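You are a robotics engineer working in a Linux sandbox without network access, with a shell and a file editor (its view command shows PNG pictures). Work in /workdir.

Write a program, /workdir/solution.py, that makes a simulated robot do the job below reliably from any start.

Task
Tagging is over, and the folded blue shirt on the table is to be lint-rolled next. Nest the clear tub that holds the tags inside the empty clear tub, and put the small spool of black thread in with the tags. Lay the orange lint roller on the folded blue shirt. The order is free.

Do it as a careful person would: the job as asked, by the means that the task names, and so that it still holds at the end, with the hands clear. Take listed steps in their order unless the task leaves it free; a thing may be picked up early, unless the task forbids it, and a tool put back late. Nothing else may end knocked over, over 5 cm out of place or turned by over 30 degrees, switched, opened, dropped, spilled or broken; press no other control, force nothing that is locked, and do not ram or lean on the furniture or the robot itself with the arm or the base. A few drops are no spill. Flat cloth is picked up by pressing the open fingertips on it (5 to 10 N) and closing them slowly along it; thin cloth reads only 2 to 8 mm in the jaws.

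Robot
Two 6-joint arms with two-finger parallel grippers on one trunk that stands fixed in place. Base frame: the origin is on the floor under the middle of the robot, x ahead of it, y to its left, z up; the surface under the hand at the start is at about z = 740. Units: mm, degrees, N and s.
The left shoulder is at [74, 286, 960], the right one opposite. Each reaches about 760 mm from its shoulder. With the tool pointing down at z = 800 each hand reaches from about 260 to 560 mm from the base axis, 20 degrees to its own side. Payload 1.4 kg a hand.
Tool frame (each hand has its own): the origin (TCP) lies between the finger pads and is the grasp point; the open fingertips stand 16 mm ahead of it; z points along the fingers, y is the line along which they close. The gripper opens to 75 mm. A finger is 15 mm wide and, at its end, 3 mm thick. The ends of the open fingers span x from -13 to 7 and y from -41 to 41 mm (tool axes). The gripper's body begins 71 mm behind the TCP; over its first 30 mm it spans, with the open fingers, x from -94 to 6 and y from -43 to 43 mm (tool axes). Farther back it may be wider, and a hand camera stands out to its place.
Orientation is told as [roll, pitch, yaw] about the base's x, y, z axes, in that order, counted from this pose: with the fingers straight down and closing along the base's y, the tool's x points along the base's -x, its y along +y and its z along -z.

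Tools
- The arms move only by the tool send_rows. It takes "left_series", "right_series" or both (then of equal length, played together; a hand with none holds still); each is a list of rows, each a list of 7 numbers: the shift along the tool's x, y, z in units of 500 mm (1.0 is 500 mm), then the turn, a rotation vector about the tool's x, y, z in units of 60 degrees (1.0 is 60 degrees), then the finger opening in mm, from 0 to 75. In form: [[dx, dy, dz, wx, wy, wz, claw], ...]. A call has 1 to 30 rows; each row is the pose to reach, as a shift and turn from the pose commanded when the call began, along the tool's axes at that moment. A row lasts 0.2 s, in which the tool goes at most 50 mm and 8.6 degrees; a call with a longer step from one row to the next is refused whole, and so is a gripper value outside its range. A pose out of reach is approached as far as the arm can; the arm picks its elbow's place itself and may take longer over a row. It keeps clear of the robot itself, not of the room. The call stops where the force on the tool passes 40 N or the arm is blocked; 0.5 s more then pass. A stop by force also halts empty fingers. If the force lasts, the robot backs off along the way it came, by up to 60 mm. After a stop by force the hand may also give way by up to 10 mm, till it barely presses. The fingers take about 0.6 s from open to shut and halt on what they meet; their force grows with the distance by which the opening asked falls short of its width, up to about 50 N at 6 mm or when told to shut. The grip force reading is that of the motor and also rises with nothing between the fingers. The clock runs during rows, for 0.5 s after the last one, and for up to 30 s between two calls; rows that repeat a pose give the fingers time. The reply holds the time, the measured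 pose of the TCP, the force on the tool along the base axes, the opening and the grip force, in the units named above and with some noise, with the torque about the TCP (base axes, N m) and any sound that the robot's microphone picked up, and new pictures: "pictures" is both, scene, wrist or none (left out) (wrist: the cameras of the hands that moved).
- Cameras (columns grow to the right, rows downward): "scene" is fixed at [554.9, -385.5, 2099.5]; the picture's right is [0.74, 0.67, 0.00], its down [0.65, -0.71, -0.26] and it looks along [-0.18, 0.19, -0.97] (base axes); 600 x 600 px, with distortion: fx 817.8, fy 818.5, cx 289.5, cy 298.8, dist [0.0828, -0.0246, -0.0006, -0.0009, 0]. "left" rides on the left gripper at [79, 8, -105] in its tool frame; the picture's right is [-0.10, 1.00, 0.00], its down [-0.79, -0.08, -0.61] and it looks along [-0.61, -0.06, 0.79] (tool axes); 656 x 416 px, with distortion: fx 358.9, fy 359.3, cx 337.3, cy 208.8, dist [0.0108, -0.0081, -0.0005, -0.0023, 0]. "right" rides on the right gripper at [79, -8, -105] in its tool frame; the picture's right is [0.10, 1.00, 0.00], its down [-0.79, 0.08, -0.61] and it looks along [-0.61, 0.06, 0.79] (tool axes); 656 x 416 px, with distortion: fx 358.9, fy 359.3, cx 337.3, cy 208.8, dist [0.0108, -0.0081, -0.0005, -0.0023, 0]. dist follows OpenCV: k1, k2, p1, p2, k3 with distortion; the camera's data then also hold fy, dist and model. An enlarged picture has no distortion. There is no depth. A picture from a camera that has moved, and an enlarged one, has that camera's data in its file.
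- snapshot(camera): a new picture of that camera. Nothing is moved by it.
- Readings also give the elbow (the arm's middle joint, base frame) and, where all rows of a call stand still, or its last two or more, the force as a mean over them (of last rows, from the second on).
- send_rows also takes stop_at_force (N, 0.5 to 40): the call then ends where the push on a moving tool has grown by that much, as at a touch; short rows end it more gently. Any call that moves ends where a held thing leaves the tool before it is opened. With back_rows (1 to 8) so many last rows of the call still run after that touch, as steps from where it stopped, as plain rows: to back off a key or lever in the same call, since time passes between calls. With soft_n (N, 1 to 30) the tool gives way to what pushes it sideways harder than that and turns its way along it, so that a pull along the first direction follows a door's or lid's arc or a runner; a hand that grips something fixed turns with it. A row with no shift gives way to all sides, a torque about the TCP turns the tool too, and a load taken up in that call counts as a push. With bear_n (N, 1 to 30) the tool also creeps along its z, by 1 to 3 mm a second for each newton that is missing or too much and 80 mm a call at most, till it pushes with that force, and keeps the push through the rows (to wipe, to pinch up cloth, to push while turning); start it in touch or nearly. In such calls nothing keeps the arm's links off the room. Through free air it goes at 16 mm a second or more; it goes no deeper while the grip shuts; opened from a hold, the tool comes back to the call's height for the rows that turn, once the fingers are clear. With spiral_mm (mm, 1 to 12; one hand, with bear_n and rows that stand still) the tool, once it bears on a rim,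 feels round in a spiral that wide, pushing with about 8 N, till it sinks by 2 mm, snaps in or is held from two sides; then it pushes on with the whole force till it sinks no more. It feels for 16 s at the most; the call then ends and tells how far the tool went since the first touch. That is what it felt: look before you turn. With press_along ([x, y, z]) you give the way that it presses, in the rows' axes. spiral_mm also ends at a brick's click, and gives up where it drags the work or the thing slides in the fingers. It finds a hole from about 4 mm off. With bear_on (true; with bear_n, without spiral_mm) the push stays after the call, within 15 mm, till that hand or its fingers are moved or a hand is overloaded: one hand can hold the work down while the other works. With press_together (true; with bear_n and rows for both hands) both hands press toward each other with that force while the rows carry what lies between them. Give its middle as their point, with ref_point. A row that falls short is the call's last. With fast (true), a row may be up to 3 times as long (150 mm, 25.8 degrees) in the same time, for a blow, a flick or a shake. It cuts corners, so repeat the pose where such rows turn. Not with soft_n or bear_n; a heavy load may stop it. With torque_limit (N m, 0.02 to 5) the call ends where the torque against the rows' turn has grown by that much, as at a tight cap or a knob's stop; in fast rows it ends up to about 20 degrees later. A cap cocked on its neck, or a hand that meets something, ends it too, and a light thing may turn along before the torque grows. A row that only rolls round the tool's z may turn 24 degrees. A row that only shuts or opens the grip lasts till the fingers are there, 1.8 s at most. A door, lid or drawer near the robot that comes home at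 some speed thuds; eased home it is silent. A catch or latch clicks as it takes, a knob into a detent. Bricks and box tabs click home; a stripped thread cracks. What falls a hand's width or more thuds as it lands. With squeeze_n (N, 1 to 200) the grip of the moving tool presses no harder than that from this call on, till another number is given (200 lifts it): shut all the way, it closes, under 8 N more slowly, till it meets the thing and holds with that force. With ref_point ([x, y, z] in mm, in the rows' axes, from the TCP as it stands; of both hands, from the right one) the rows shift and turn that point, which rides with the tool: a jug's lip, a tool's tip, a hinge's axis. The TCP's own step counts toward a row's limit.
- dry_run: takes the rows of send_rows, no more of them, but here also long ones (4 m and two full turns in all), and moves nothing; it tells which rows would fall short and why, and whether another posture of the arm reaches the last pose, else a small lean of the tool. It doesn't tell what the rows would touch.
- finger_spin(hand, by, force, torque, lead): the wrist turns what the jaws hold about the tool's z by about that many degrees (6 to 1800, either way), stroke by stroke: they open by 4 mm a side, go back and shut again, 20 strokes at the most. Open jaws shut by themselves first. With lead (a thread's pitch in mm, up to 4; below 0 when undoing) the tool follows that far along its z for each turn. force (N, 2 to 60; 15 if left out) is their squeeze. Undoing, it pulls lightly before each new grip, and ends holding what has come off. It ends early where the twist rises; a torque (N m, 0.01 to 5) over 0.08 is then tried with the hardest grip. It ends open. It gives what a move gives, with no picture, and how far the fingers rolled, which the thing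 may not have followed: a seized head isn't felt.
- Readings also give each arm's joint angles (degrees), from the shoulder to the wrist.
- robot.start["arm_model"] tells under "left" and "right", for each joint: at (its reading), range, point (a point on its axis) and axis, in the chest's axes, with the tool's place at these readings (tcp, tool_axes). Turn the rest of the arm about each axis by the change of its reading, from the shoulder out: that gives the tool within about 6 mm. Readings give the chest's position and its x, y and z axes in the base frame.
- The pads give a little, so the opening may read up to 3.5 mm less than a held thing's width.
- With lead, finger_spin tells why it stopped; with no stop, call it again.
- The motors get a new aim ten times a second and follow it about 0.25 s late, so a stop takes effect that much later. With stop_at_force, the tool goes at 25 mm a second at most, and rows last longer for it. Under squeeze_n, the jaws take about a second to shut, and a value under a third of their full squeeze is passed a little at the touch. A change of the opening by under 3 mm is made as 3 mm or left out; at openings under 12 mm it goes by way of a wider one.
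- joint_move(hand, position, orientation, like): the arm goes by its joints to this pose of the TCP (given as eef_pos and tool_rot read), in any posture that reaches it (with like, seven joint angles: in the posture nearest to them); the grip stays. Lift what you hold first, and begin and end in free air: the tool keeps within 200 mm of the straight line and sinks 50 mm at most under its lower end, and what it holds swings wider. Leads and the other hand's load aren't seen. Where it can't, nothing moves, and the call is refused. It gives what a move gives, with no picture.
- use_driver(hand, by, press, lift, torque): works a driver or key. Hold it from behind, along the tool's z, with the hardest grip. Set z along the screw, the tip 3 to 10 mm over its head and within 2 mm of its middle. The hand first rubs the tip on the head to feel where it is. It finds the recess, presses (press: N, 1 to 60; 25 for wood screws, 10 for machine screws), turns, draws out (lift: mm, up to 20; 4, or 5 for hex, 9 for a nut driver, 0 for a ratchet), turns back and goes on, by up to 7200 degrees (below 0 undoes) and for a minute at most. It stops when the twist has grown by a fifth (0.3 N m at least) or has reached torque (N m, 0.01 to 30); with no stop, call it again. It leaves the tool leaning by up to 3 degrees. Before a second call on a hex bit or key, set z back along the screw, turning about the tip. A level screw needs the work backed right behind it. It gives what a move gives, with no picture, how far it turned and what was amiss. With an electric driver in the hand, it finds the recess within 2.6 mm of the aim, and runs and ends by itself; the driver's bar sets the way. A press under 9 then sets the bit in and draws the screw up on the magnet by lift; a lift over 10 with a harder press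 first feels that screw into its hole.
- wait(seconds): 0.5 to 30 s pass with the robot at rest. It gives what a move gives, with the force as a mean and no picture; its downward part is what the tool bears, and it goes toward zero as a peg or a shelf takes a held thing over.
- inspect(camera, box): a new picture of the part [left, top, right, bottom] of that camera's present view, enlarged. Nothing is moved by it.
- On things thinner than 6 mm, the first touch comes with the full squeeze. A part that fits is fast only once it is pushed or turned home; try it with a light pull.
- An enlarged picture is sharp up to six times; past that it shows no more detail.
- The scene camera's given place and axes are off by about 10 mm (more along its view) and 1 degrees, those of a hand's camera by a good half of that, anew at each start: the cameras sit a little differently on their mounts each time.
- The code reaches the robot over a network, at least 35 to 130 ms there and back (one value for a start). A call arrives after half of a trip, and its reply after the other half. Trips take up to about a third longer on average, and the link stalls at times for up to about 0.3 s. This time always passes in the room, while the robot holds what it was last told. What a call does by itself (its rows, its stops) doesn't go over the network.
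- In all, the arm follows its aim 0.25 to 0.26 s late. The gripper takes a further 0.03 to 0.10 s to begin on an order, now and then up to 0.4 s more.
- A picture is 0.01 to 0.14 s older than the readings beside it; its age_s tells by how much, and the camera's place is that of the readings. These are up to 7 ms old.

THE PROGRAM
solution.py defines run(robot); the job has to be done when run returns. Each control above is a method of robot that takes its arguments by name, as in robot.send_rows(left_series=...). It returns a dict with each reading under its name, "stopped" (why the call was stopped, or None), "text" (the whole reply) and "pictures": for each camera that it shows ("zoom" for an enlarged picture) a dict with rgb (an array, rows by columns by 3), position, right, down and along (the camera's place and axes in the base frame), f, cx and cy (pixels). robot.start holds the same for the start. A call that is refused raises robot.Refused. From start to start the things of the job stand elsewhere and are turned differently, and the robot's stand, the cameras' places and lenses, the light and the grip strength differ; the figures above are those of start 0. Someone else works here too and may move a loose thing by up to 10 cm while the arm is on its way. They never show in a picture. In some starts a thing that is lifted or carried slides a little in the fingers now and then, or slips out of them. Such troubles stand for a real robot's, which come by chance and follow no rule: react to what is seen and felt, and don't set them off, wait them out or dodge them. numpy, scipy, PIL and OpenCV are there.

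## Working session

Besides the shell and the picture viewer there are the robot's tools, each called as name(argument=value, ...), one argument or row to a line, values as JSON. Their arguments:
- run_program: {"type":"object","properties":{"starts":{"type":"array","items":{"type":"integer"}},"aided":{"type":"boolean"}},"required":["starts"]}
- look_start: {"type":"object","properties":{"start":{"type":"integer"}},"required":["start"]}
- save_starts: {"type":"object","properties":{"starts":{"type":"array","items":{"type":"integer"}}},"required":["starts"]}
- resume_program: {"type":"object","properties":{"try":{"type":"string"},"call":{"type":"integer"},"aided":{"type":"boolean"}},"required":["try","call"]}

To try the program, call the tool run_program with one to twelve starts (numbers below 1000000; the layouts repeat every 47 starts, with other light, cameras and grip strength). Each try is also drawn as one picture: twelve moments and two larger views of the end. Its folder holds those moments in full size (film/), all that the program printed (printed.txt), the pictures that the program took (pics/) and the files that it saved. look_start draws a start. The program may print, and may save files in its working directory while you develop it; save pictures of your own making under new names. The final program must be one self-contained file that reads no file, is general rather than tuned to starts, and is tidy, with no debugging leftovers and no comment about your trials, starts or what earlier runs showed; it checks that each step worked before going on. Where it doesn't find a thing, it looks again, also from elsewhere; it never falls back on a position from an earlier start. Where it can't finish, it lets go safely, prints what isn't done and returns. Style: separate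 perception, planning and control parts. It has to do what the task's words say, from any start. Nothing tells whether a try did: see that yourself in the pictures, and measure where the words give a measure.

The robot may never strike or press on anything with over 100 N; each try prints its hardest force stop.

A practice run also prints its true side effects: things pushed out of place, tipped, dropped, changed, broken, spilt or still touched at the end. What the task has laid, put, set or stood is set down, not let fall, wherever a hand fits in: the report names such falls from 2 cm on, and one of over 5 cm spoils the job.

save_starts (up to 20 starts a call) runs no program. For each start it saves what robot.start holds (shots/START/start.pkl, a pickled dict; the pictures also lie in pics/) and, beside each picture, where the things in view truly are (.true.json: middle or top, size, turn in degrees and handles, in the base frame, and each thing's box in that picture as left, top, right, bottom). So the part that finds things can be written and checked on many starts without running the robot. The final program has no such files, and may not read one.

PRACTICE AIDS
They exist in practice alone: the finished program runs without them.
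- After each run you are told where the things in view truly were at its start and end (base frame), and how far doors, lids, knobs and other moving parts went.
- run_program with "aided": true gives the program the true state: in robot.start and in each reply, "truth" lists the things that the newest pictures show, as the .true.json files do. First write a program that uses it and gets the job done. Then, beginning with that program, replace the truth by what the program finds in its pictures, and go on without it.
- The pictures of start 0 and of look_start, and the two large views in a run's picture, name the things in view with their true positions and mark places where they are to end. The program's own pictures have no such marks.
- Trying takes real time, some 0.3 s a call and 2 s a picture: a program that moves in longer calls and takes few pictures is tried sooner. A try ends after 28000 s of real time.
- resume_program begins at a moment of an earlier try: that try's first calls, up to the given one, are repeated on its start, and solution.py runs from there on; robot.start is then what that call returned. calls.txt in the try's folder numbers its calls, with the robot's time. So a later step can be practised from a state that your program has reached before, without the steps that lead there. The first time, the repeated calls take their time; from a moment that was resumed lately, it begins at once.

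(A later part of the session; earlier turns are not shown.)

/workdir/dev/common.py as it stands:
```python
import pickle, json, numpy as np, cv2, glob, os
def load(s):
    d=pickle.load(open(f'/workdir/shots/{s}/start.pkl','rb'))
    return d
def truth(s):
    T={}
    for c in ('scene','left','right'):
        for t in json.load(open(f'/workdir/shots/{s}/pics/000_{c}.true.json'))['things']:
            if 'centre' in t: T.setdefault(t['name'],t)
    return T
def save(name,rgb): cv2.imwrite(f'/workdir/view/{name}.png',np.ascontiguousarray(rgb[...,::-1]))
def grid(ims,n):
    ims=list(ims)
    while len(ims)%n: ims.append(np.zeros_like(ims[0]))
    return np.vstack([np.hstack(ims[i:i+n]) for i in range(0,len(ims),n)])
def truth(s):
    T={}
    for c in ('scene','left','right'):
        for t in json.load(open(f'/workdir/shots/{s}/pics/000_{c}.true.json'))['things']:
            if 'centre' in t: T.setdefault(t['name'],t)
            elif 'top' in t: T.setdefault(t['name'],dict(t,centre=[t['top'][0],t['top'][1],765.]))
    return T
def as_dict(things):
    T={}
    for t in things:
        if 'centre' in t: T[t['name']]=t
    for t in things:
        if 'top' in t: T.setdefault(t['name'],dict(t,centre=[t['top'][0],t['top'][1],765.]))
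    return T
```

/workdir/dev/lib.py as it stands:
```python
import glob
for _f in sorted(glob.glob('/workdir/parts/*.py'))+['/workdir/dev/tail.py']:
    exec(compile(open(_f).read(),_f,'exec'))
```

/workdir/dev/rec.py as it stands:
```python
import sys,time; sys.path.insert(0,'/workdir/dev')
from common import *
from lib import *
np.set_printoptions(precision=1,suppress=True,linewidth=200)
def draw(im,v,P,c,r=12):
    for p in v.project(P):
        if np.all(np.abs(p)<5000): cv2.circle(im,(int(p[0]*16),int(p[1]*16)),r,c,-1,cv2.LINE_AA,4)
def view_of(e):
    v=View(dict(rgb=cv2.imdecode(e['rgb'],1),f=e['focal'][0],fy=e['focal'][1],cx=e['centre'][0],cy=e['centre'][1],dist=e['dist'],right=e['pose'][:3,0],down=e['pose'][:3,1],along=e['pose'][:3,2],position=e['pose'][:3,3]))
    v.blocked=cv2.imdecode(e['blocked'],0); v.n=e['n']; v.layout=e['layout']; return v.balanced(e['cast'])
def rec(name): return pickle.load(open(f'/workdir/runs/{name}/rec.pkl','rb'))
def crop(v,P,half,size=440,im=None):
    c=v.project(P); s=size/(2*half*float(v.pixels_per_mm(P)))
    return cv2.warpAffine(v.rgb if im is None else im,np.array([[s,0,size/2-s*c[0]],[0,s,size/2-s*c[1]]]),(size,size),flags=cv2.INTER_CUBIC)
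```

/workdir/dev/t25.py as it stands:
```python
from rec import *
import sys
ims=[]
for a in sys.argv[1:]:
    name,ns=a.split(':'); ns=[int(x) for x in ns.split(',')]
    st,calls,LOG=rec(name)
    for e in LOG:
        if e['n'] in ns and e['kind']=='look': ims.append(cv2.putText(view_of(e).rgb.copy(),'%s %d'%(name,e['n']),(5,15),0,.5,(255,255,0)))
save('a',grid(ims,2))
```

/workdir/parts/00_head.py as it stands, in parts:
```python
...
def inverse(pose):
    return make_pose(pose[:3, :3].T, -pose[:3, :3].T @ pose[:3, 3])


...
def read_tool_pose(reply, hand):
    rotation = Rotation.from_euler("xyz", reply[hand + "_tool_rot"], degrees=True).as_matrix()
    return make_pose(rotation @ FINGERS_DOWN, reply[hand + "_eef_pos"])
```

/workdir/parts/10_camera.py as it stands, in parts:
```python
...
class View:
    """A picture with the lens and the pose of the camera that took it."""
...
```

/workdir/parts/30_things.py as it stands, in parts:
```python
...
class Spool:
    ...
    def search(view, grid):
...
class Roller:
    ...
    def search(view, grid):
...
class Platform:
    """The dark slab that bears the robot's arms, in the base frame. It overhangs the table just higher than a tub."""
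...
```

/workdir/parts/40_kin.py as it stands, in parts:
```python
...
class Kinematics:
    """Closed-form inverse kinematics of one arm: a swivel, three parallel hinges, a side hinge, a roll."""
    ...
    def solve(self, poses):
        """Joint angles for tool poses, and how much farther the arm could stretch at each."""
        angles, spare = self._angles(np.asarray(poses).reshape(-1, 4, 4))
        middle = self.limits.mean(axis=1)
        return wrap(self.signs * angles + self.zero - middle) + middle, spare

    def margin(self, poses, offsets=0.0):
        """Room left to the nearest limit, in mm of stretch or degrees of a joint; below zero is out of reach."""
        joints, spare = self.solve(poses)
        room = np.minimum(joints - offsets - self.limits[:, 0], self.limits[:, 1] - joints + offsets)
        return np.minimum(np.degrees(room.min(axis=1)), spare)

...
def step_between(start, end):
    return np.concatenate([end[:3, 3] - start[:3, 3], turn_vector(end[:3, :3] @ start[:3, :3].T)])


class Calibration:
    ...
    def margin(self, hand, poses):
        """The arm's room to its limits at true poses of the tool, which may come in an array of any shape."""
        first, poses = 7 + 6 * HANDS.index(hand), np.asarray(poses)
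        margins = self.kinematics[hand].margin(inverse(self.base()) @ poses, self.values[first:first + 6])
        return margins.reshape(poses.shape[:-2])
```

```bash
cd /workdir; awk '{n=substr($1,2)+0} n>=42' runs/012_start6/log.txt | grep -vE '^@[0-9]+ (handle|roller|spool)' | cut -c1-250
```

```text
@43 tubs (((empty tub) [510.0 96.5] 0.96 1.00) ((tag tub) [338.0 -124.5] 0.95 0.92) ((empty tub tag tub) [338.5 -124.0] 0.84 0.94) ((empty tub) [193.5 354.0] 0.82 0.29))
@43 layout {empty tub: [509.2 110.0 740.0], tag tub: [341.2 -114.1 740.0], spool: [340.7 -115.3 769.3], roller: [518.9 -328.5 740.0], shirt: ([390.7 -532.3] False)} (True False False)
@43 plan tag tub left Nesting False 0.08 5.5 tilt 13.0 [277.3 -112.8 796.8] [510.0 96.5 756.0] (871.0 873.0 873.0 873.0 873.0)
@45 look left 0.84 [0.3 -1.2 7.9] 0.90 2
@45 confirm tag tub [0.3 0.6 0.0] 0.00 0.96 0.56
@46 left hand would fall short: row 2 (row 2: the arm would meet the robot's body; short by 19.0 mm and 0.0 degrees; another posture of the arm reaches the last pose)
@46 plan tag tub left Nesting False 0.24 5.5 tilt 15.2 [277.3 -111.0 797.4] [510.0 96.5 756.0] (872.0 874.0 874.0 874.0 874.0)
@48 look left 0.84 [-1.0 6.0 -6.3] 1.39 3
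@48 confirm tag tub [0.0 0.0 0.0] 0.50 0.95 0.56
@51 look left 0.82 [1.7 1.1 1.0] 0.10 4
@51 confirm tag tub [0.0 0.0 0.0] 0.50 0.96 0.54
@53   move [-2.2 4.7 -3.1] 1.01
@54   move [0.4 -3.9 2.4] 0.77
@55   move [-0.4 0.8 0.6] 0.27
@56   move [-2.1 1.8 -0.3] 0.44
@57   move [0.5 -1.2 -0.2] 0.21
@58 gap 4.6 (-0.90 2.40 1.00)
@59 gap 4.6 (0.00 0.00 -3.1)
@60 look left 0.00 [0.0 0.0 0.0] 0.00 4
@60 held [-0.4 0.8 -0.4] [1.1 -1.2 0.2] 0.94 0.47
@61 finger_gap: 74.5
@65 TROUBLE the left arm stopped: stopped in row 4 (left hand): the held thing left the tool; the commanded pose is now the measured one
@74 tubs (((empty tub) [510.0 96.5] 0.96 1.00) ((tag tub) [311.0 -110.5] 0.94 0.71) ((empty tub tag tub) [311.5 -110.5] 0.87 0.71) ((empty tub) [193.5 354.0] 0.82 0.29))
@74 layout {empty tub: [509.2 110.0 740.0], tag tub: [314.0 -100.6 740.0], spool: [346.4 -113.8 769.3], roller: [518.6 -328.5 740.0], shirt: ([390.7 -532.3] False)} (True False False)
@74 plan tag tub left Nesting False 0.73 5.5 tilt 20.5 [252.0 -92.0 797.5] [510.0 96.5 756.0] (872.0 874.0 874.0 874.0 874.0)
@76 look left 0.92 [-0.4 2.4 -1.6] 0.49 4
@76 confirm tag tub [0.3 0.6 0.0] 0.00 0.94 0.35
@77 left hand would fall short: row 2 (row 2: the arm would meet the robot's body; short by 18.0 mm and 0.0 degrees; another posture of the arm reaches the last pose)
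@77 plan tag tub right Nesting False 0.73 5.5 tilt 20.5 [251.6 -92.3 797.5] [510.0 96.5 756.0] (872.0 874.0 874.0 874.0 874.0)
@80 look right 0.88 [-3.7 3.6 2.2] 0.97 3
@80 confirm tag tub [0.2 -0.5 0.0] 0.50 0.94 0.56
@83 look right 0.80 [0.0 -1.7 -0.0] 0.41 3
@83 confirm tag tub [-0.6 0.3 0.0] 0.50 0.95 0.54
@85   move [-3.0 -1.3 -1.0] 0.51
@86   move [0.8 2.1 0.3] 0.55
@87   move [0.7 -1.9 0.3] 0.39
@88   move [-0.2 0.7 -1.2] 0.23
@89 gap 4.4 (-1.10 -1.00 -0.80)
@90 gap 4.6 (-0.10 -0.80 -3.4)
@91 look right 0.00 [0.0 0.0 0.0] 0.00 3
@91 held [0.8 -1.3 0.8] [-2.6 0.2 0.4] 0.87 0.44
@92 gap 4.6 (4.9 5.0 0.90)
@92 lookout [60.0 -90.0 12.0]
@95 look right 0.89 [-4.6 0.1 -10.7] 1.34 3
@95 held [0.4 -0.9 0.8] [2.4 1.2 -0.6] 0.84 0.45
@95 confirm empty tub [-0.3 -0.9 0.0] 0.50 0.47 0.12
@95 tubs ()
@96 look scene
@96 confirm empty tub [0.0 0.0 0.0] 0.50 0.95 0.54
@97 ngles: [33.0, 71.2, 0.0, 17.8, 85.4, 76.7, -76.2]
@98 nt angles: [32.9, 68.5, 0.0, 18.6, 85.4, 76.8, -76.2]
@98 TROUBLE the right arm stopped: out of reach
@103 TROUBLE the right arm stopped: out of reach
@112 tubs (((empty tub) [503.5 126.0] 0.95 0.83))
@112 pair [574.0 -31.4 739.9] 16.4 0.59 0.88 [503.6 125.8] 0.95 0.83
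@121 tubs (((empty tub) [503.5 126.0] 0.95 0.83))
@121 pair [562.0 -6.8 767.0] 21.6 0.91 0.88 [503.7 126.0] 0.96 0.83
@123 look right 0.53 [2.0 2.0 3.5] 0.23 3
@124 layout {empty tub: [502.4 139.3 740.0], roller: [520.2 -328.4 740.0], shirt: ([390.7 -532.3] False), tag tub: [563.1 7.6 767.0], spool: [614.5 -48.3 771.2]} (True False False)
@124 plan tag tub right Nesting False 1.47 5.5 tilt 47.4 [510.0 -48.1 819.1] [503.7 126.0 756.0] (895.0 889.0 878.0)
@126 look right 0.92 [-0.6 1.2 -4.6] 1.10 3
@126 confirm tag tub [-1.7 12.9 -0.8] 5.4 0.71 0.38
@126 tubs (((tag tub) [503.0 127.2] 0.77 0.79) ((empty tub tag tub) [504.0 124.2] 0.73 0.77))
@127 TROUBLE the tag tub isn't seen where it was
@136 tubs (((empty tub) [503.5 126.0] 0.95 0.83))
@136 pair [562.1 -6.9 765.9] 21.6 0.91 0.88 [503.6 126.1] 0.96 0.83
@145 tubs (((empty tub) [503.5 126.0] 0.95 0.83))
@145 pair [561.9 -6.8 766.9] 21.7 0.91 0.88 [503.8 125.9] 0.96 0.83
@147 look right 0.53 [1.1 0.6 3.5] 0.27 3
@148 layout {empty tub: [502.5 139.3 740.0], tag tub: [563.0 7.6 766.9], roller: [519.9 -328.4 740.0], shirt: ([390.7 -532.3] False), spool: [614.9 -47.9 771.0]} (True False False)
@148 plan roller right Move False 0.45 26.0 tilt 0.00 [512.6 -252.0 768.4] [307.0 -547.0 744.0] (800.0 801.0 801.0 801.0 801.0)
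@150 look right 0.78 [0.6 3.3 -1.7] 0.57 3
@150 confirm roller [-12.0 12.0 0.0] 6.0 0.00 0.00
@153 look right 0.73 [-0.4 -2.0 0.1] 0.30 3
@153 confirm roller [11.8 -13.2 0.0] 6.7 0.38 0.19
@155   move [-1.3 1.0 -2.9] 0.29
@156   move [-0.8 -2.1 -0.9] 0.42
@157   move [1.4 1.2 0.1] 0.26
@158 gap 25.1 (0.00 -1.40 -0.80)
@159 gap 25.1 (-0.30 0.60 -3.2)
@160 look right 0.62 [-0.6 -1.5 -0.6] 0.10 3
@161 gap 25.3 (-4.2 2.30 1.70)
@162   move [0.5 -0.5 0.6] 0.40
@163 down [-7.7 -1.2 0.8] 25.1 (1.10 0.10 3.5)
@176 tubs (((empty tub) [503.5 126.0] 0.95 0.83))
@176 pair [562.0 -6.8 766.6] 21.6 0.91 0.88 [503.7 126.0] 0.96 0.83
@185 tubs (((empty tub) [503.5 126.0] 0.95 0.83))
@185 pair [561.8 -6.7 767.6] 21.8 0.91 0.88 [503.7 125.9] 0.96 0.83
@187 look right 0.68 [1.2 1.5 3.6] 0.19 4
@188 layout {empty tub: [502.4 139.3 740.0], tag tub: [562.9 7.7 767.6], roller: [309.3 -540.2 740.0], shirt: ([388.9 -534.1] False), spool: [614.7 -48.7 771.3]} (True False True)
@188 plan tag tub right Nesting False 2.21 5.5 tilt 39.9 [513.6 -59.2 815.3] [503.7 125.9 756.0] (891.0 887.0 878.0)
@190 look right 0.92 [0.0 0.0 -2.8] 0.69 5
@190 confirm tag tub [0.4 -1.1 0.6] 0.71 0.92 0.56
@193 look right 0.85 [0.2 -1.0 -0.3] 0.15 5
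@193 confirm tag tub [0.7 1.3 0.3] 1.02 0.94 0.46
@195   move [0.1 0.1 -0.2] 0.15
@196   move [-0.1 -0.2 0.3] 0.13
@197 gap 4.6 (-3.2 -1.80 0.60)
@198 gap 4.1 (-1.30 -0.20 -1.90)
@199 look right 0.84 [0.6 -2.9 -0.5] 0.40 5
@199 held [-0.0 3.5 0.7] [20.0 3.7 -0.0] 0.41 0.46
@200 gap 0.00 (4.7 3.5 5.9)
@204 TROUBLE the tag tub isn't in the fingers
@213 tubs (((empty tub) [440.0 293.5] 0.92 0.94) ((empty tub) [193.0 338.0] 0.81 0.29))
@213 pair [511.7 118.5 833.7] 4.4 0.03 0.58 [440.0 293.5] 0.91 0.92
@222 tubs (((empty tub) [440.0 293.5] 0.92 0.94) ((empty tub) [193.5 347.5] 0.83 0.29))
@222 pair [476.1 129.5 762.2] 14.2 0.04 0.54 [440.0 293.7] 0.92 0.92
@224 look right 0.68 [1.6 1.4 3.3] 0.18 5
@224 tubs ()
@226 look right 0.79 [-0.2 0.6 -2.5] 0.15 5
@226 tubs ()
@228 look right 0.74 [-0.4 2.8 2.2] 0.44 5
@228 tubs ()
@230 look right 0.80 [-0.8 1.8 -3.4] 0.25 5
@230 tubs (((empty tub) [189.8 281.5] 0.78 0.29) ((empty tub) [187.8 155.0] 0.80 0.29) ((empty tub) [186.3 73.0] 0.78 0.29))
@232 look right 0.84 [2.0 -1.6 3.5] 0.17 5
@232 tubs ()
@234 look right 0.75 [0.3 0.3 -2.1] 0.18 5
@234 tubs ()
@237 look left 0.85 [13.9 -11.0 3.4] 0.12 5
@237 tubs (((empty tub) [439.8 293.6] 0.96 0.56))
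@239 look left 0.83 [-0.1 -5.0 1.2] 0.33 5
@239 tubs (((empty tub) [439.6 293.8] 0.95 0.48))
@241 look left 0.75 [8.9 -1.8 7.8] 1.44 5
@241 tubs ()
@243 look left 0.71 [-4.4 3.9 -3.1] 1.37 5
@243 tubs (((empty tub) [179.9 -283.7] 0.72 0.31) ((empty tub) [181.9 -162.2] 0.77 0.29) ((empty tub) [183.4 -64.2] 0.75 0.29))
@245 look left 0.76 [5.9 -9.6 -1.6] 0.44 5
@245 tubs (((empty tub) [439.5 293.1] 0.96 0.48) ((empty tub) [397.0 562.6] 0.77 0.25))
@247 look left 0.88 [2.5 -3.5 0.4] 0.22 5
@247 tubs (((empty tub) [439.8 293.5] 0.97 0.42))
@248 layout {empty tub: [435.5 305.7 740.0], roller: [309.3 -540.2 740.0], shirt: ([389.0 -534.0] False), spool: [599.3 79.9 754.0]} (False False True)
```

View /workdir/runs/012_start6/film.png

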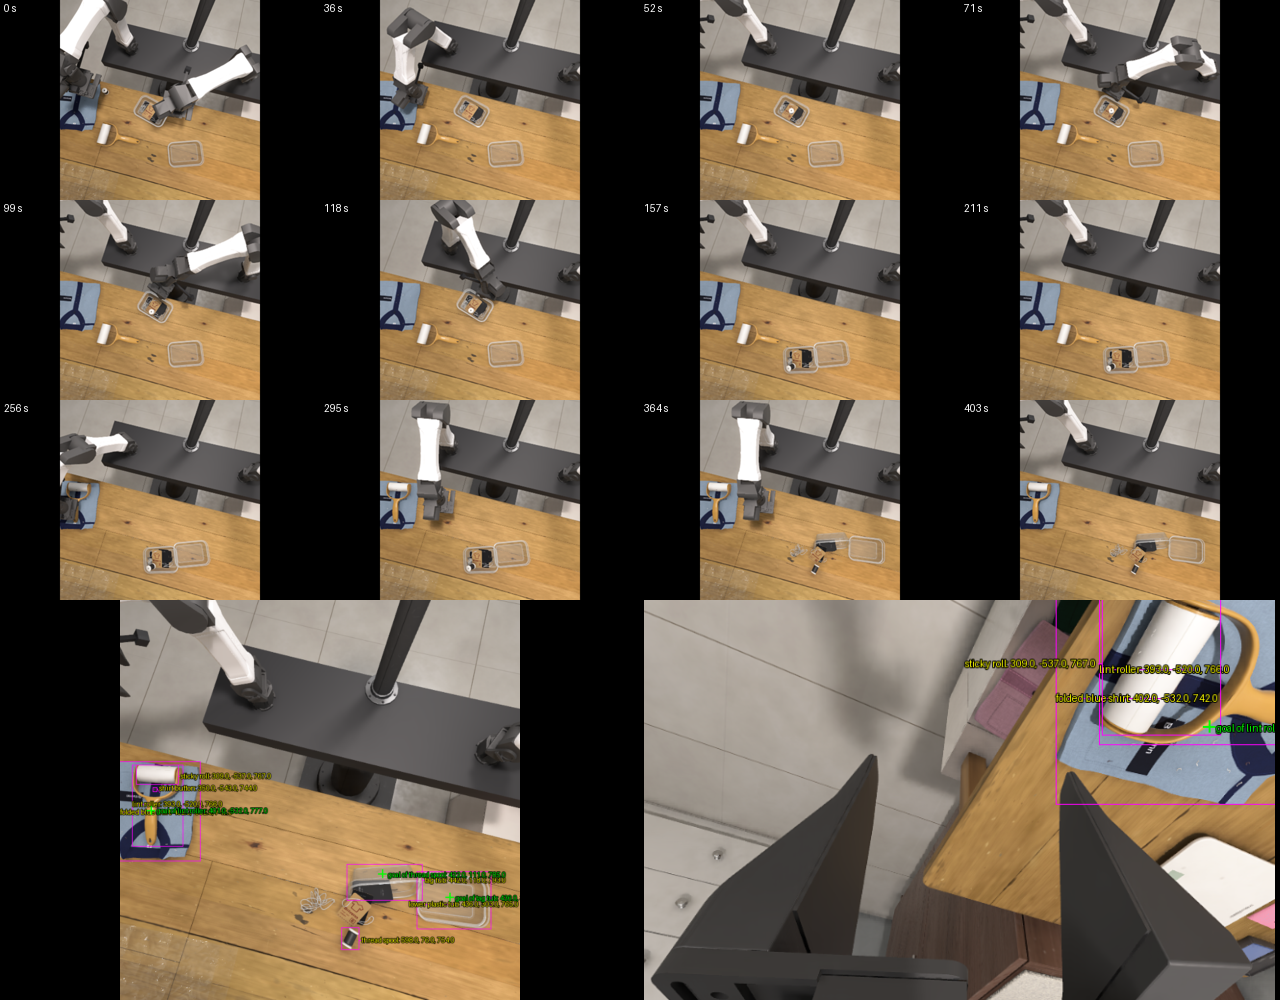

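```bash
cd /workdir/dev; cat > t37.py <<'E'
from rec import *
st,calls,LOG=rec(sys.argv[1]); h=sys.argv[2]
for i in range(int(sys.argv[3])-1,int(sys.argv[4])):
    n,k,r=calls[i]
    print(i+1,n,{a[:6]:(len(b) if 'series' in a else b) for a,b in k.items() if a not in('like','position','orientation','box')}, r.get('stopped'), *[r.get(h+x) for x in ('_eef_pos','_tool_rot','_ft_force','_finger_gap','_joint angles')] if h+'_eef_pos' in r else [])
    if 'reach' in r.get('text','') and n!='dry_run': print('    ',[l for l in r['text'].split('\n') if 'reach' in l])
E
python3 t37.py 012_start6 left 58 63;  python3 t37.py 012_start6 right 89 102; python3 t37.py 012_start6 right 195 202; python3 - <<'E'
from rec import *
st,calls,LOG=rec('012_start6'); print(st['arm_model']['right']['range'])
K=Kinematics(st,'right')
for i in (91,93,96,97): print(K.margin(read_tool_pose(calls[i][2],'right')), K.solve(read_tool_pose(calls[i][2],'right'))[1])
E
python3 t25.py 012_start6:91,95,96,193,199
```

```text
58 send_rows {'left_s': 1, 'squeez': 25.0} None [265.2, -138.1, 807.1] [17.5, -13.1, -109.1] [-0.9, 2.4, 1.0] 4.6 [70.0, 43.7, 0.0, 86.0, 29.4, 95.6, -38.1]
59 send_rows {'left_s': 4} None [263.5, -135.1, 836.0] [17.0, -12.3, -109.4] [0.0, 0.0, -3.1] 4.6 [70.1, 40.9, 0.0, 83.6, 35.3, 95.6, -38.4]
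60 snapshot {'camera': 'left'} None
61 send_rows {'left_s': 16} stopped in row 4 (left hand): the held thing left the tool; the commanded pose is now the measured one [273.9, -125.3, 885.7] [17.2, -13.1, -107.7] [-1.9, 2.9, -0.8] 0.0 [68.4, 36.1, 0.0, 80.0, 43.0, 95.2, -38.3]
62 send_rows {'left_s': 1} None [273.7, -125.5, 885.8] [17.2, -13.1, -107.7] [-0.9, 2.3, 0.2] 29.0 [68.4, 36.1, 0.0, 80.0, 43.0, 95.2, -38.2]
63 send_rows {'left_s': 5} None [263.2, -113.5, 941.0] [16.7, -12.8, -107.8] [0.9, 0.5, -1.8] 29.0 [69.1, 31.3, 0.0, 74.8, 53.7, 95.3, -37.7]
89 send_rows {'right_': 1, 'squeez': 25.0} None [258.0, -91.9, 788.9] [-11.0, -13.5, 76.5] [-1.1, -1.0, -0.8] 4.4 [52.6, 14.6, 0.0, 137.0, 11.8, 94.7, -23.2]
90 send_rows {'right_': 4} None [258.0, -93.6, 821.6] [-10.9, -13.4, 76.1] [-0.1, -0.8, -3.4] 4.6 [52.4, 8.7, 0.0, 134.3, 20.4, 94.7, -23.1]
91 snapshot {'camera': 'right'} None
92 send_rows {'right_': 17} None [448.3, 79.6, 855.4] [-6.0, -14.7, 111.0] [4.9, 5.0, 0.9] 4.6 [45.1, 66.8, 0.0, 28.9, 72.6, 79.2, -64.0]
93 dry_run {'right_': 2} None
94 send_rows {'right_': 7} None [511.9, -9.4, 859.8] [-5.5, -15.0, 110.7] [4.8, 2.6, 0.1] 4.6 [33.1, 65.7, 0.0, 29.9, 75.6, 76.6, -75.9]
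95 snapshot {'camera': 'right'} None
96 inspect {'camera': 'scene'} None
97 send_rows {'right_': 9} None [504.0, -15.7, 863.8] [-2.4, -14.2, 110.2] [4.6, 2.4, -3.3] 4.6 [33.0, 71.2, 0.0, 17.8, 85.4, 76.7, -76.2]
     ["right hand out of reach, approached as far as the arm can: row 2 (row 2: the arm can't take that pose from this posture; short by 8.0 mm and 0.0 degrees)"]
98 send_rows {'right_': 16} None [506.1, -15.5, 884.7] [-4.4, -14.6, 110.6] [-1.8, -0.9, -1.5] 4.6 [32.9, 68.5, 0.0, 18.6, 85.4, 76.8, -76.2]
     ['right hand out of reach, approached as far as the arm can: row 1 (row 1: joint 4 at its end (1 is at the shoulder); short by 12.0 mm and 0.0 degrees)']
99 send_rows {'right_': 16, 'stop_a': 12.0} None [517.8, -10.1, 836.5] [-8.4, -14.8, 111.5] [4.9, 3.6, 3.8] 4.6 [32.9, 61.3, 0.0, 44.2, 63.1, 77.3, -76.2]
100 send_rows {'right_': 1} None [516.0, -12.3, 824.6] [-7.2, -14.6, 111.4] [-1.0, -1.2, 1.3] 29.7 [32.8, 62.5, 0.0, 44.3, 63.0, 77.3, -76.6]
101 send_rows {'right_': 5} None [515.6, -27.5, 891.3] [-8.6, -14.9, 112.0] [1.5, 0.5, -1.6] 29.7 [31.4, 57.1, 0.0, 39.7, 72.0, 77.0, -78.3]
102 send_rows {'right_': 2} None [515.6, -27.3, 913.6] [-8.8, -14.5, 111.8] [4.7, 3.2, 0.2] 74.5 [31.5, 59.3, 0.0, 30.4, 79.0, 77.4, -78.0]
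195 send_rows {'right_': 3} None [516.5, -73.6, 838.2] [-10.8, -39.4, 110.3] [-3.1, -1.1, 0.1] 29.2 [18.4, 48.4, 0.0, 71.6, 47.5, 51.0, -83.5]
196 send_rows {'right_': 4} None [515.9, -51.9, 811.5] [-10.6, -39.4, 110.2] [0.4, -1.2, 1.8] 29.2 [20.9, 51.8, 0.0, 71.7, 42.3, 51.6, -80.6]
197 send_rows {'right_': 1, 'squeez': 25.0} None [516.2, -52.2, 808.7] [-10.6, -39.3, 109.8] [-3.2, -1.8, 0.6] 4.6 [20.9, 51.9, 0.0, 72.3, 41.3, 51.8, -80.1]
198 send_rows {'right_': 4} None [514.6, -51.6, 842.3] [-10.2, -39.3, 109.9] [-1.3, -0.2, -1.9] 4.1 [21.0, 49.4, 0.0, 68.9, 47.8, 51.7, -80.4]
199 snapshot {'camera': 'right'} None
200 send_rows {'right_': 10} None [454.5, 100.5, 875.0] [-11.6, -16.0, 113.2] [4.7, 3.5, 5.9] 0.0 [46.6, 65.5, 0.0, 28.0, 69.3, 80.3, -63.5]
201 send_rows {'right_': 1} None [452.6, 98.9, 870.1] [-11.3, -15.3, 113.2] [4.7, 4.8, 2.9] 29.0 [46.7, 64.6, 0.0, 30.7, 67.9, 80.8, -63.6]
202 send_rows {'right_': 5} None [445.8, 81.7, 928.6] [-11.8, -15.4, 113.3] [5.8, 6.9, 0.7] 29.0 [46.0, 59.9, 0.0, 26.5, 76.6, 80.7, -64.3]
[[-148.0, 173.0], [-88.0, 118.0], [0.0, 0.0], [2.0, 175.0], [-88.0, 88.0], [2.0, 178.0], [-118.0, 118.0]]
[4.6] [4.6]
[5.2] [5.2]
[0.6] [0.6]
[0.6] [0.6]Traceback (most recent call last):
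  File "/workdir/dev/t25.py", line 9, in <module>
    save('a',grid(ims,2))
             ~~~~^^^^^^^
  File "/workdir/dev/common.py", line 15, in grid
    return np.vstack([np.hstack(ims[i:i+n]) for i in range(0,len(ims),n)])
                      ~~~~~~~~~^^^^^^^^^^^^
    return _nx.concatenate(arrs, 1, dtype=dtype, casting=casting)
           ~~~~~~~~~~~~~~~^^^^^^^^^^^^^^^^^^^^^^^^^^^^^^^^^^^^^^^
ValueError: all the input array dimensions except for the concatenation axis must match exactly, but along dimension 0, the array at index 0 has size 600 and the array at index 1 has size 416
```

View /workdir/view/a.png

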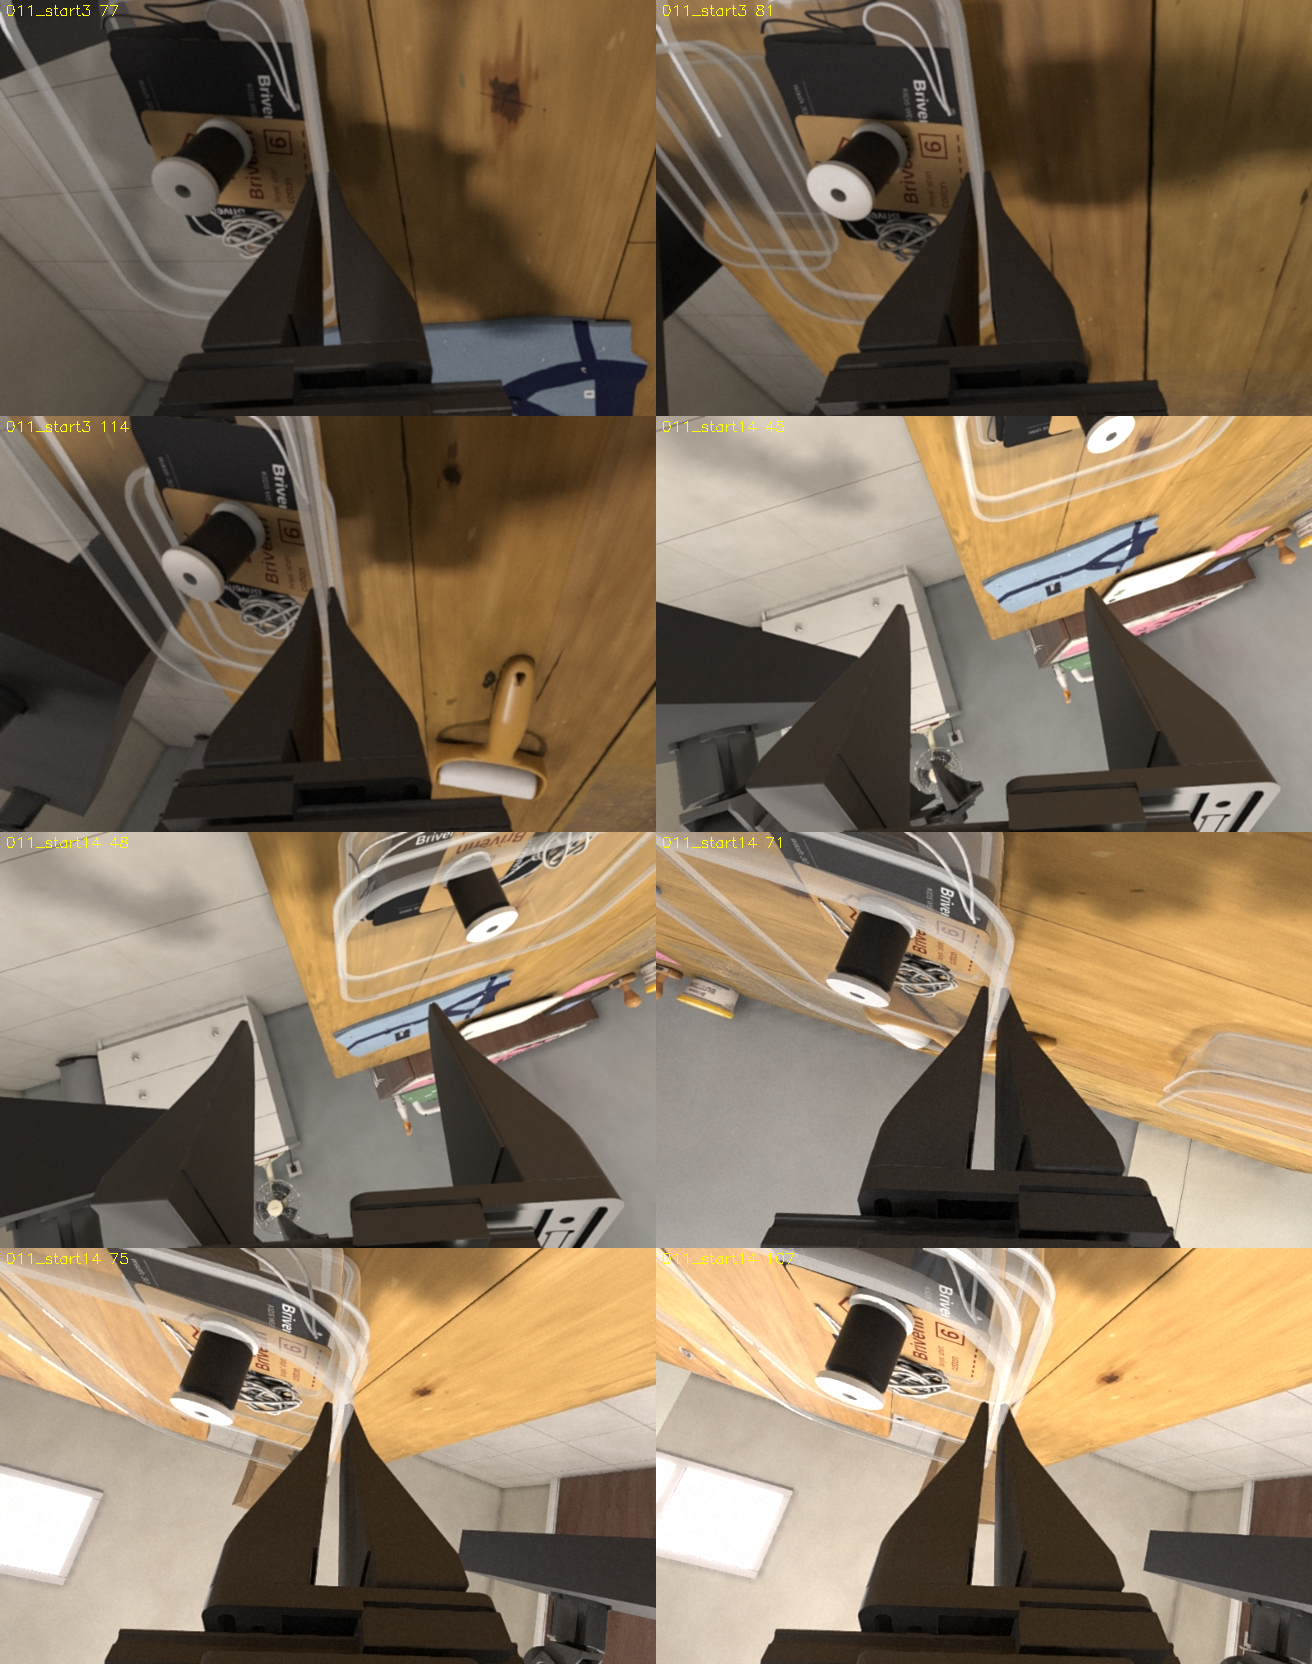

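```bash
cd /workdir/dev; sed -i 's/ims.append(cv2.putText(view_of(e).rgb.copy(),/ims.append(cv2.putText(cv2.resize(view_of(e).rgb,(656,416)),/' t25.py; python3 t25.py 012_start6:91,95,96,193,199; grep -E 'platform|height' ../runs/012_start6/log.txt; python3 - <<'E'
from rec import *
st,calls,LOG=rec('012_start6')
K=Kinematics(st,'right'); print(K.upper_arm,K.forearm,K.wrist_link,K.wrist_in_tool,K.base,K.shoulder,np.degrees(K.zero))
sv=view_of([e for e in LOG if e['kind']=='layout'][0]); base=Platform.search(sv); print(base)
told=inverse(View(st['pictures']['right']).read_pose)@read_tool_pose(st,'right')
for e in LOG:
    if e['kind']=='look' and calls[e['n']-1][1].get('camera')=='right':
        r=[c[2] for c in calls[:e['n']] if 'right_eef_pos' in c[2]][-1]; rd=read_tool_pose(r,'right')
        tr=inverse(base)@e['pose']@told
        s=step_between(rd,tr)
        print(e['n'],rd[:3,3],s[:3],np.degrees(s[3:]),K.margin(rd),K.margin(tr),np.degrees(K.solve(tr)[0]-K.solve(rd)[0]))
E
```

```text
@11 height [510.0 97.5 740.0] 0.95 1.00 741.6 0.84
@11 height [338.4 -124.1 746.0] 0.96 0.92 745.0 0.85
@11 platform [-1.1 -4.3] -1.03 0.66 0.86 28
263.99011352657664 252.27051457268638 74.0100787749943 [ -43.9   -0.  -166.4] [  60. -300.] [ 20.  960.1] [  0.   90.   13.8 -13.8  90.    0. ]
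@0 platform [-1.1 -4.3] -1.03 0.66 0.86 28
[[ 1.   0.   0.  -1.1]
 [-0.   1.   0.  -4.3]
 [ 0.   0.   1.   0. ]
 [ 0.   0.   0.   1. ]]
13 [ 300.3 -391.6  880.1] [ 2.7 -5.2 -2.7] [-1.2 -3.   0.4] [29.5] [33.2] [[-0.5 -1.9  2.3 -3.6  0.3 -0.9]]
16 [ 289.6 -390.9  820.4] [ 3.  -5.2 -2.9] [-1.5 -3.   0.5] [45.3] [49.3] [[-0.5 -1.7  2.4 -4.   0.5 -0.9]]
23 [ 292.4 -391.1  795.9] [ 3.4 -5.3 -2.8] [-1.3 -2.9  0.5] [50.7] [48.6] [[-0.5 -1.4  2.2 -3.9  0.4 -1. ]]
27 [ 307.5 -115.1  847.4] [ 3.1  5.5 -4.6] [ 0.6 -3.4  0.3] [34.2] [38.4] [[ 1.1 -1.3  2.4 -4.2  1.3  0.9]]
80 [ 238.2 -101.1  881.2] [-1.5 14.4  0.8] [ 1.5 -2.8  0.1] [45.3] [45.] [[ 3.   0.   0.3 -2.9  2.2  2.4]]
83 [ 241.9 -106.   846.7] [-0.8 13.1  1.1] [ 1.7 -2.7  0.4] [39.5] [38.9] [[ 2.6 -0.3  0.6 -3.1  1.9  1.8]]
91 [258.  -93.6 821.6] [-0.2 13.4  2.3] [ 1.6 -2.8  0.4] [40.7] [40.2] [[ 2.4 -0.3  0.4 -2.9  1.9  1.6]]
95 [511.9  -9.4 859.8] [-2.4 12.1 -0.5] [ 0.2 -3.1  0.4] [5.2] [12.3] [[ 1.8 -4.3  8.9 -7.4  1.8  1.1]]
123 [ 321.1 -255.3  929.1] [ 3.3  2.7 -2.9] [-0.2 -3.6  0.4] [20.2] [24.1] [[ 0.9 -2.3  2.8 -4.   0.8  0.5]]
126 [514.4 -81.3 878.8] [-2.2 12.1  2.5] [-0.5 -3.2  0.7] [30.3] [31.6] [[ 1.9 -2.6  4.1 -5.3  1.6  1.2]]
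147 [ 319.7 -255.9  928.7] [ 3.2  1.8 -2.8] [-0.2 -3.6  0.4] [20.3] [24.2] [[ 0.7 -2.4  2.8 -3.9  0.7  0.3]]
150 [ 519.7 -240.1  876.3] [ 1.9 10.8 -1.1] [-0.2 -3.1  0.9] [10.8] [16.4] [[ 1.5 -2.9  5.4 -5.5  0.9  0.6]]
153 [ 516.5 -244.9  821.8] [ 2.3  8.7 -1.2] [-0.2 -3.1  0.6] [21.4] [26.5] [[ 1.3 -2.3  4.5 -5.1  0.8  0.7]]
160 [ 515.6 -243.9  791.2] [ 2.2  7.2 -1.8] [-0.1 -3.   0.6] [26.] [31.2] [[ 1.1 -2.1  4.4 -5.2  0.7  0.5]]
187 [ 319.3 -256.7  928.3] [ 3.2  2.5 -2.8] [-0.3 -3.4  0.4] [20.5] [24.3] [[ 0.8 -2.2  2.6 -3.8  0.8  0.5]]
190 [515.4 -88.2 880.2] [-1.4 11.8  2.3] [-0.4 -3.1  0.5] [32.4] [33.6] [[ 1.8 -2.4  4.  -5.1  1.6  1.3]]
193 [517.1 -90.2 856.2] [-0.8 10.9  2.2] [-0.3 -3.1  0.4] [32.2] [33.4] [[ 1.7 -2.4  4.  -5.3  1.5  1.2]]
199 [514.6 -51.6 842.3] [-0.1  8.9  2.2] [-0.2 -3.2  0. ] [37.6] [38.8] [[ 1.4 -2.3  4.  -5.3  1.7  1.2]]
224 [ 319.4 -256.1  929.1] [ 3.6  1.9 -3. ] [-0.2 -3.5  0.3] [20.3] [24.2] [[ 0.7 -2.2  2.6 -3.8  0.8  0.4]]
226 [ 453.3 -232.7  927.4] [ 4.   2.5 -2.8] [-0.3 -3.4  0.4] [5.9] [11.2] [[ 0.6 -2.8  4.8 -5.2  0.8  0.2]]
228 [ 247.  -121.6  929.1] [ 0.6 11.4 -4.4] [ 1.2 -3.1  0.3] [20.4] [24.] [[ 2.2 -0.8  1.3 -3.6  1.3  1.9]]
230 [342.9 -26.9 927.9] [ 0.4 13.4 -5.5] [ 1.1 -3.2  0.5] [6.7] [11.1] [[ 1.8 -0.9  2.2 -4.3  1.4  1.3]]
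232 [ 301.9 -407.7  928. ] [ 1.3 -7.7 -2.4] [-1.7 -2.8  0.5] [20.5] [24.1] [[-0.9 -2.   2.3 -3.6  0.4 -1.4]]
234 [ 422.2 -464.1  927.1] [ 2.1 -7.4 -2.6] [-1.6 -2.7  0.6] [5.5] [10.4] [[-0.6 -2.5  4.2 -4.9  0.4 -1.1]]
```

View /workdir/view/a.png

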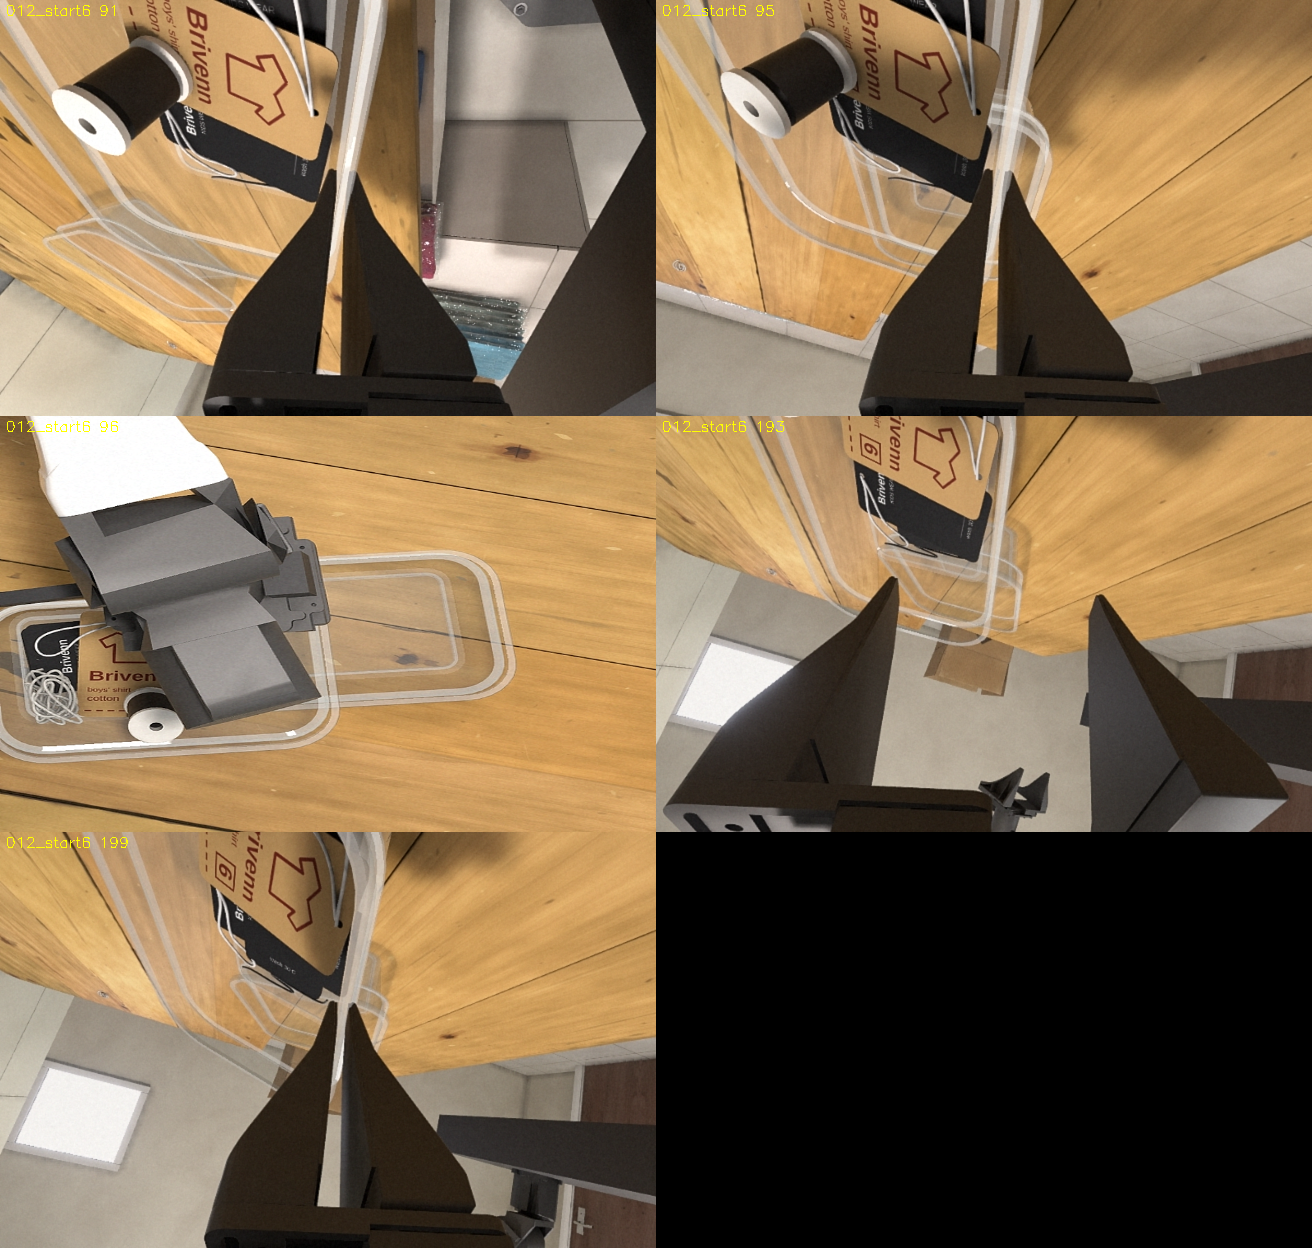

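```bash
cd /workdir; for s in 9 5; do echo == $s; awk '{n=substr($1,2)+0} n>=70' runs/012_start$s/log.txt | grep -vE '^@[0-9]+ (spool|tubs|pair|gap|  move)' | sed -E 's/layout \{.*(roller: [^]]*\]).*\} /layout \1 /' | cut -c1-170; done; echo == 16;  awk '{n=substr($1,2)+0} n>=84 && n<=104' runs/012_start16/log.txt | grep -vE '^@[0-9]+ (spool|tubs|pair|gap|  move)' | sed -E 's/layout \{.*(roller: [^]]*\]).*\} /layout \1 /' | cut -c1-170
```

```text
== 9
@70 lookout [-150.0 30.0 12.0]
@73 look left 0.00 [0.0 0.0 0.0] 0.00 3
@73 held [0.9 -0.4 2.8] [-2.1 -0.5 1.1] 0.66 0.50
@73 confirm empty tub [-0.8 0.5 0.0] 0.50 0.87 0.62
@75 look left 0.89 [0.7 3.0 1.4] 0.09 3
@75 held [0.5 -0.5 3.5] [-1.9 -0.5 1.2] 0.73 0.50
@77 down [0.1 1.6 0.5] 4.6 (1.40 0.80 3.3)
@78 look left 0.59 [-0.5 -2.8 0.9] 0.18 3
@78 held [0.2 -0.5 3.7] [-2.0 -0.6 1.4] 0.70 0.50
@78 seated True [-0.6 -0.9 1.5] 0.50
@91 roller ([597.5 -257.5] 0.88 0.27)
@91 layout roller: [604.4 -239.2 740.0] (True True False)
@91 plan roller right Move False 0.01 26.0 tilt 0.00 [499.5 -256.3 768.4] [531.2 -512.5 744.0] (800.0 801.0 801.0 801.0 801.0)
@93 look right 0.89 [0.1 -1.0 1.8] 0.48 4
@93 confirm roller [-0.1 -0.6 0.0] 0.09 0.93 0.82
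@93 handle 0.29
@96 look right 0.75 [-0.0 -1.4 -0.1] 0.25 5
@96 confirm roller [-6.5 -12.1 0.0] 5.6 0.29 0.92
@96 handle 0.06
@96 roller None
@99 TROUBLE the roller isn't seen where it was
@108 roller ([606.4 -239.5] 0.88 0.27)
@108 layout roller: [612.9 -221.0 740.0] (True True False)
@108 plan roller right Move False 0.13 26.0 tilt 11.0 [518.1 -196.9 768.5] [531.2 -512.5 744.0] (801.0 801.0 801.0 801.0 801.0)
@110 look right 0.80 [-0.4 1.6 0.2] 0.43 5
@110 confirm roller [-0.2 1.4 0.0] 0.19 1.00 0.71
@110 handle 0.27
@113 look right 0.75 [-0.3 0.0 -0.8] 0.13 5
@113 confirm roller [-0.0 -0.1 0.0] 0.06 0.96 0.84
@113 handle 0.23
@121 look right 0.73 [-0.4 -1.9 -0.6] 0.16 5
@126 down [-0.9 0.6 -3.3] 26.4 (-1.30 0.90 2.00)
@139 roller ([552.2 -518.2] 0.82 0.30)
@139 layout roller: [563.6 -500.6 740.0] (True True False)
@139 plan roller right Move False 0.29 26.0 tilt 0.00 [455.6 -501.3 768.4] [518.4 -523.5 744.0] (800.0)
@141 look right 0.84 [-0.1 -3.5 2.7] 0.83 5
@141 confirm roller [-1.4 -1.8 0.0] 1.01 0.78 0.96
@141 handle 0.26
@144 look right 0.80 [0.6 1.1 -0.6] 0.19 5
@144 confirm roller [-2.8 -0.3 0.0] 3.8 0.69 0.80
@144 handle 0.30
@152 look right 0.70 [-0.4 0.8 -1.8] 0.16 5
@155 down [-0.0 -0.6 -2.6] 25.8 (0.50 0.10 1.90)
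@168 roller ([543.7 -530.9] 0.77 0.30)
@168 layout roller: [555.3 -513.4 740.0] (True True False)
@168 plan roller right Move False 0.50 26.0 tilt 0.00 [451.0 -499.0 768.4] [511.6 -524.4 744.0] (800.0)
@170 look right 0.85 [1.1 -0.7 2.8] 0.15 5
@170 confirm roller [-1.4 -2.1 0.0] 0.99 0.68 0.87
@170 handle 0.24
@173 look right 0.80 [-0.3 0.6 -2.0] 0.17 5
@173 confirm roller [-3.6 -1.1 0.0] 4.4 0.68 0.83
@173 handle 0.30
@181 look right 0.81 [0.0 1.0 -0.9] 0.19 5
@184 down [-1.4 0.5 -2.0] 25.8 (-2.40 1.00 1.70)
@197 roller ([530.0 -540.5] 0.92 0.30)
@197 layout roller: [541.8 -523.3 740.0] (True True True)
== 5
@80 roller ([546.0 -263.8] 0.91 0.27)
@80 layout roller: [554.4 -237.9 740.0] (True True False)
@80 plan roller right Move False 0.01 26.0 tilt 0.00 [448.0 -264.2 768.4] [483.8 -522.0 744.0] (800.0 801.0 801.0 801.0 801.0)
@82 look right 0.84 [2.1 4.7 2.4] 0.59 4
@82 confirm roller [-0.1 -0.5 0.0] 0.06 0.93 0.80
@82 handle 0.28
@85 look right 0.81 [-0.5 -0.9 -0.1] 0.08 5
@85 confirm roller [-0.6 -0.5 0.0] 0.68 0.81 1.00
@85 handle 0.29
@92 look right 0.80 [0.0 -2.2 -0.6] 0.37 5
@95 down [1.5 -0.1 -2.7] 26.0 (-3.2 1.90 1.80)
@108 roller ([512.0 -524.7] 0.81 0.30)
@108 layout roller: [520.7 -498.9 740.0] (True True False)
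@108 plan roller right Move False 0.41 26.0 tilt 0.00 [415.2 -509.5 768.4] [468.7 -522.0 744.0] (800.0)
@110 look right 0.79 [5.9 0.1 1.9] 0.84 5
@110 confirm roller [-1.3 -1.5 0.0] 0.86 0.68 0.88
@110 handle 0.29
@113 look right 0.72 [-1.1 1.9 0.0] 0.26 5
@113 confirm roller [-0.3 0.2 0.0] 1.39 0.58 0.86
@113 handle 0.30
@119 look right 0.74 [-0.6 -0.6 -1.4] 0.29 5
@123 down [-0.4 -1.8 -3.6] 26.0 (1.10 -0.60 1.00)
@136 roller ([490.8 -530.9] 0.75 0.30)
@136 layout roller: [499.5 -505.1 740.0] (True True False)
@136 plan roller right Move False 0.53 26.0 tilt 0.00 [398.0 -499.3 768.4] [452.1 -543.9 744.0] (800.0)
@138 look right 0.81 [1.9 0.0 1.9] 0.41 5
@138 confirm roller [-4.9 -2.1 0.0] 5.4 0.61 0.93
@138 handle 0.23
@141 look right 0.81 [-1.5 -0.4 -0.2] 0.14 5
@141 confirm roller [-0.6 -1.4 0.0] 3.1 0.67 0.99
@141 handle 0.30
@147 look right 0.78 [-0.8 -0.6 -1.6] 0.44 5
@150 down [0.2 0.0 -3.4] 26.0 (-0.90 1.20 2.10)
@163 roller ([470.4 -557.0] 0.92 0.30)
@163 layout roller: [479.1 -531.2 740.0] (True True True)
== 16
@86 TROUBLE the roller isn't seen where it was
@95 roller ([678.3 -243.3] 0.90 0.30)
@95 layout roller: [688.7 -205.0 740.0] (True True False)
@95 plan roller right Move False 2.89 26.0 tilt 44.0 [670.2 -153.7 776.4] [430.5 -565.3 744.0] (808.0 809.0 809.0 809.0 809.0 809.0 809.0)
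@97 look right 0.81 [1.0 3.6 -0.7] 0.29 5
@97 confirm roller [12.5 4.9 0.0] 6.0 0.00 0.00
@97 handle 0.27
@100 look right 0.79 [-1.2 0.2 0.6] 0.31 5
@100 confirm roller [9.6 6.7 0.0] 6.0 0.00 0.00
@100 handle 0.30
```

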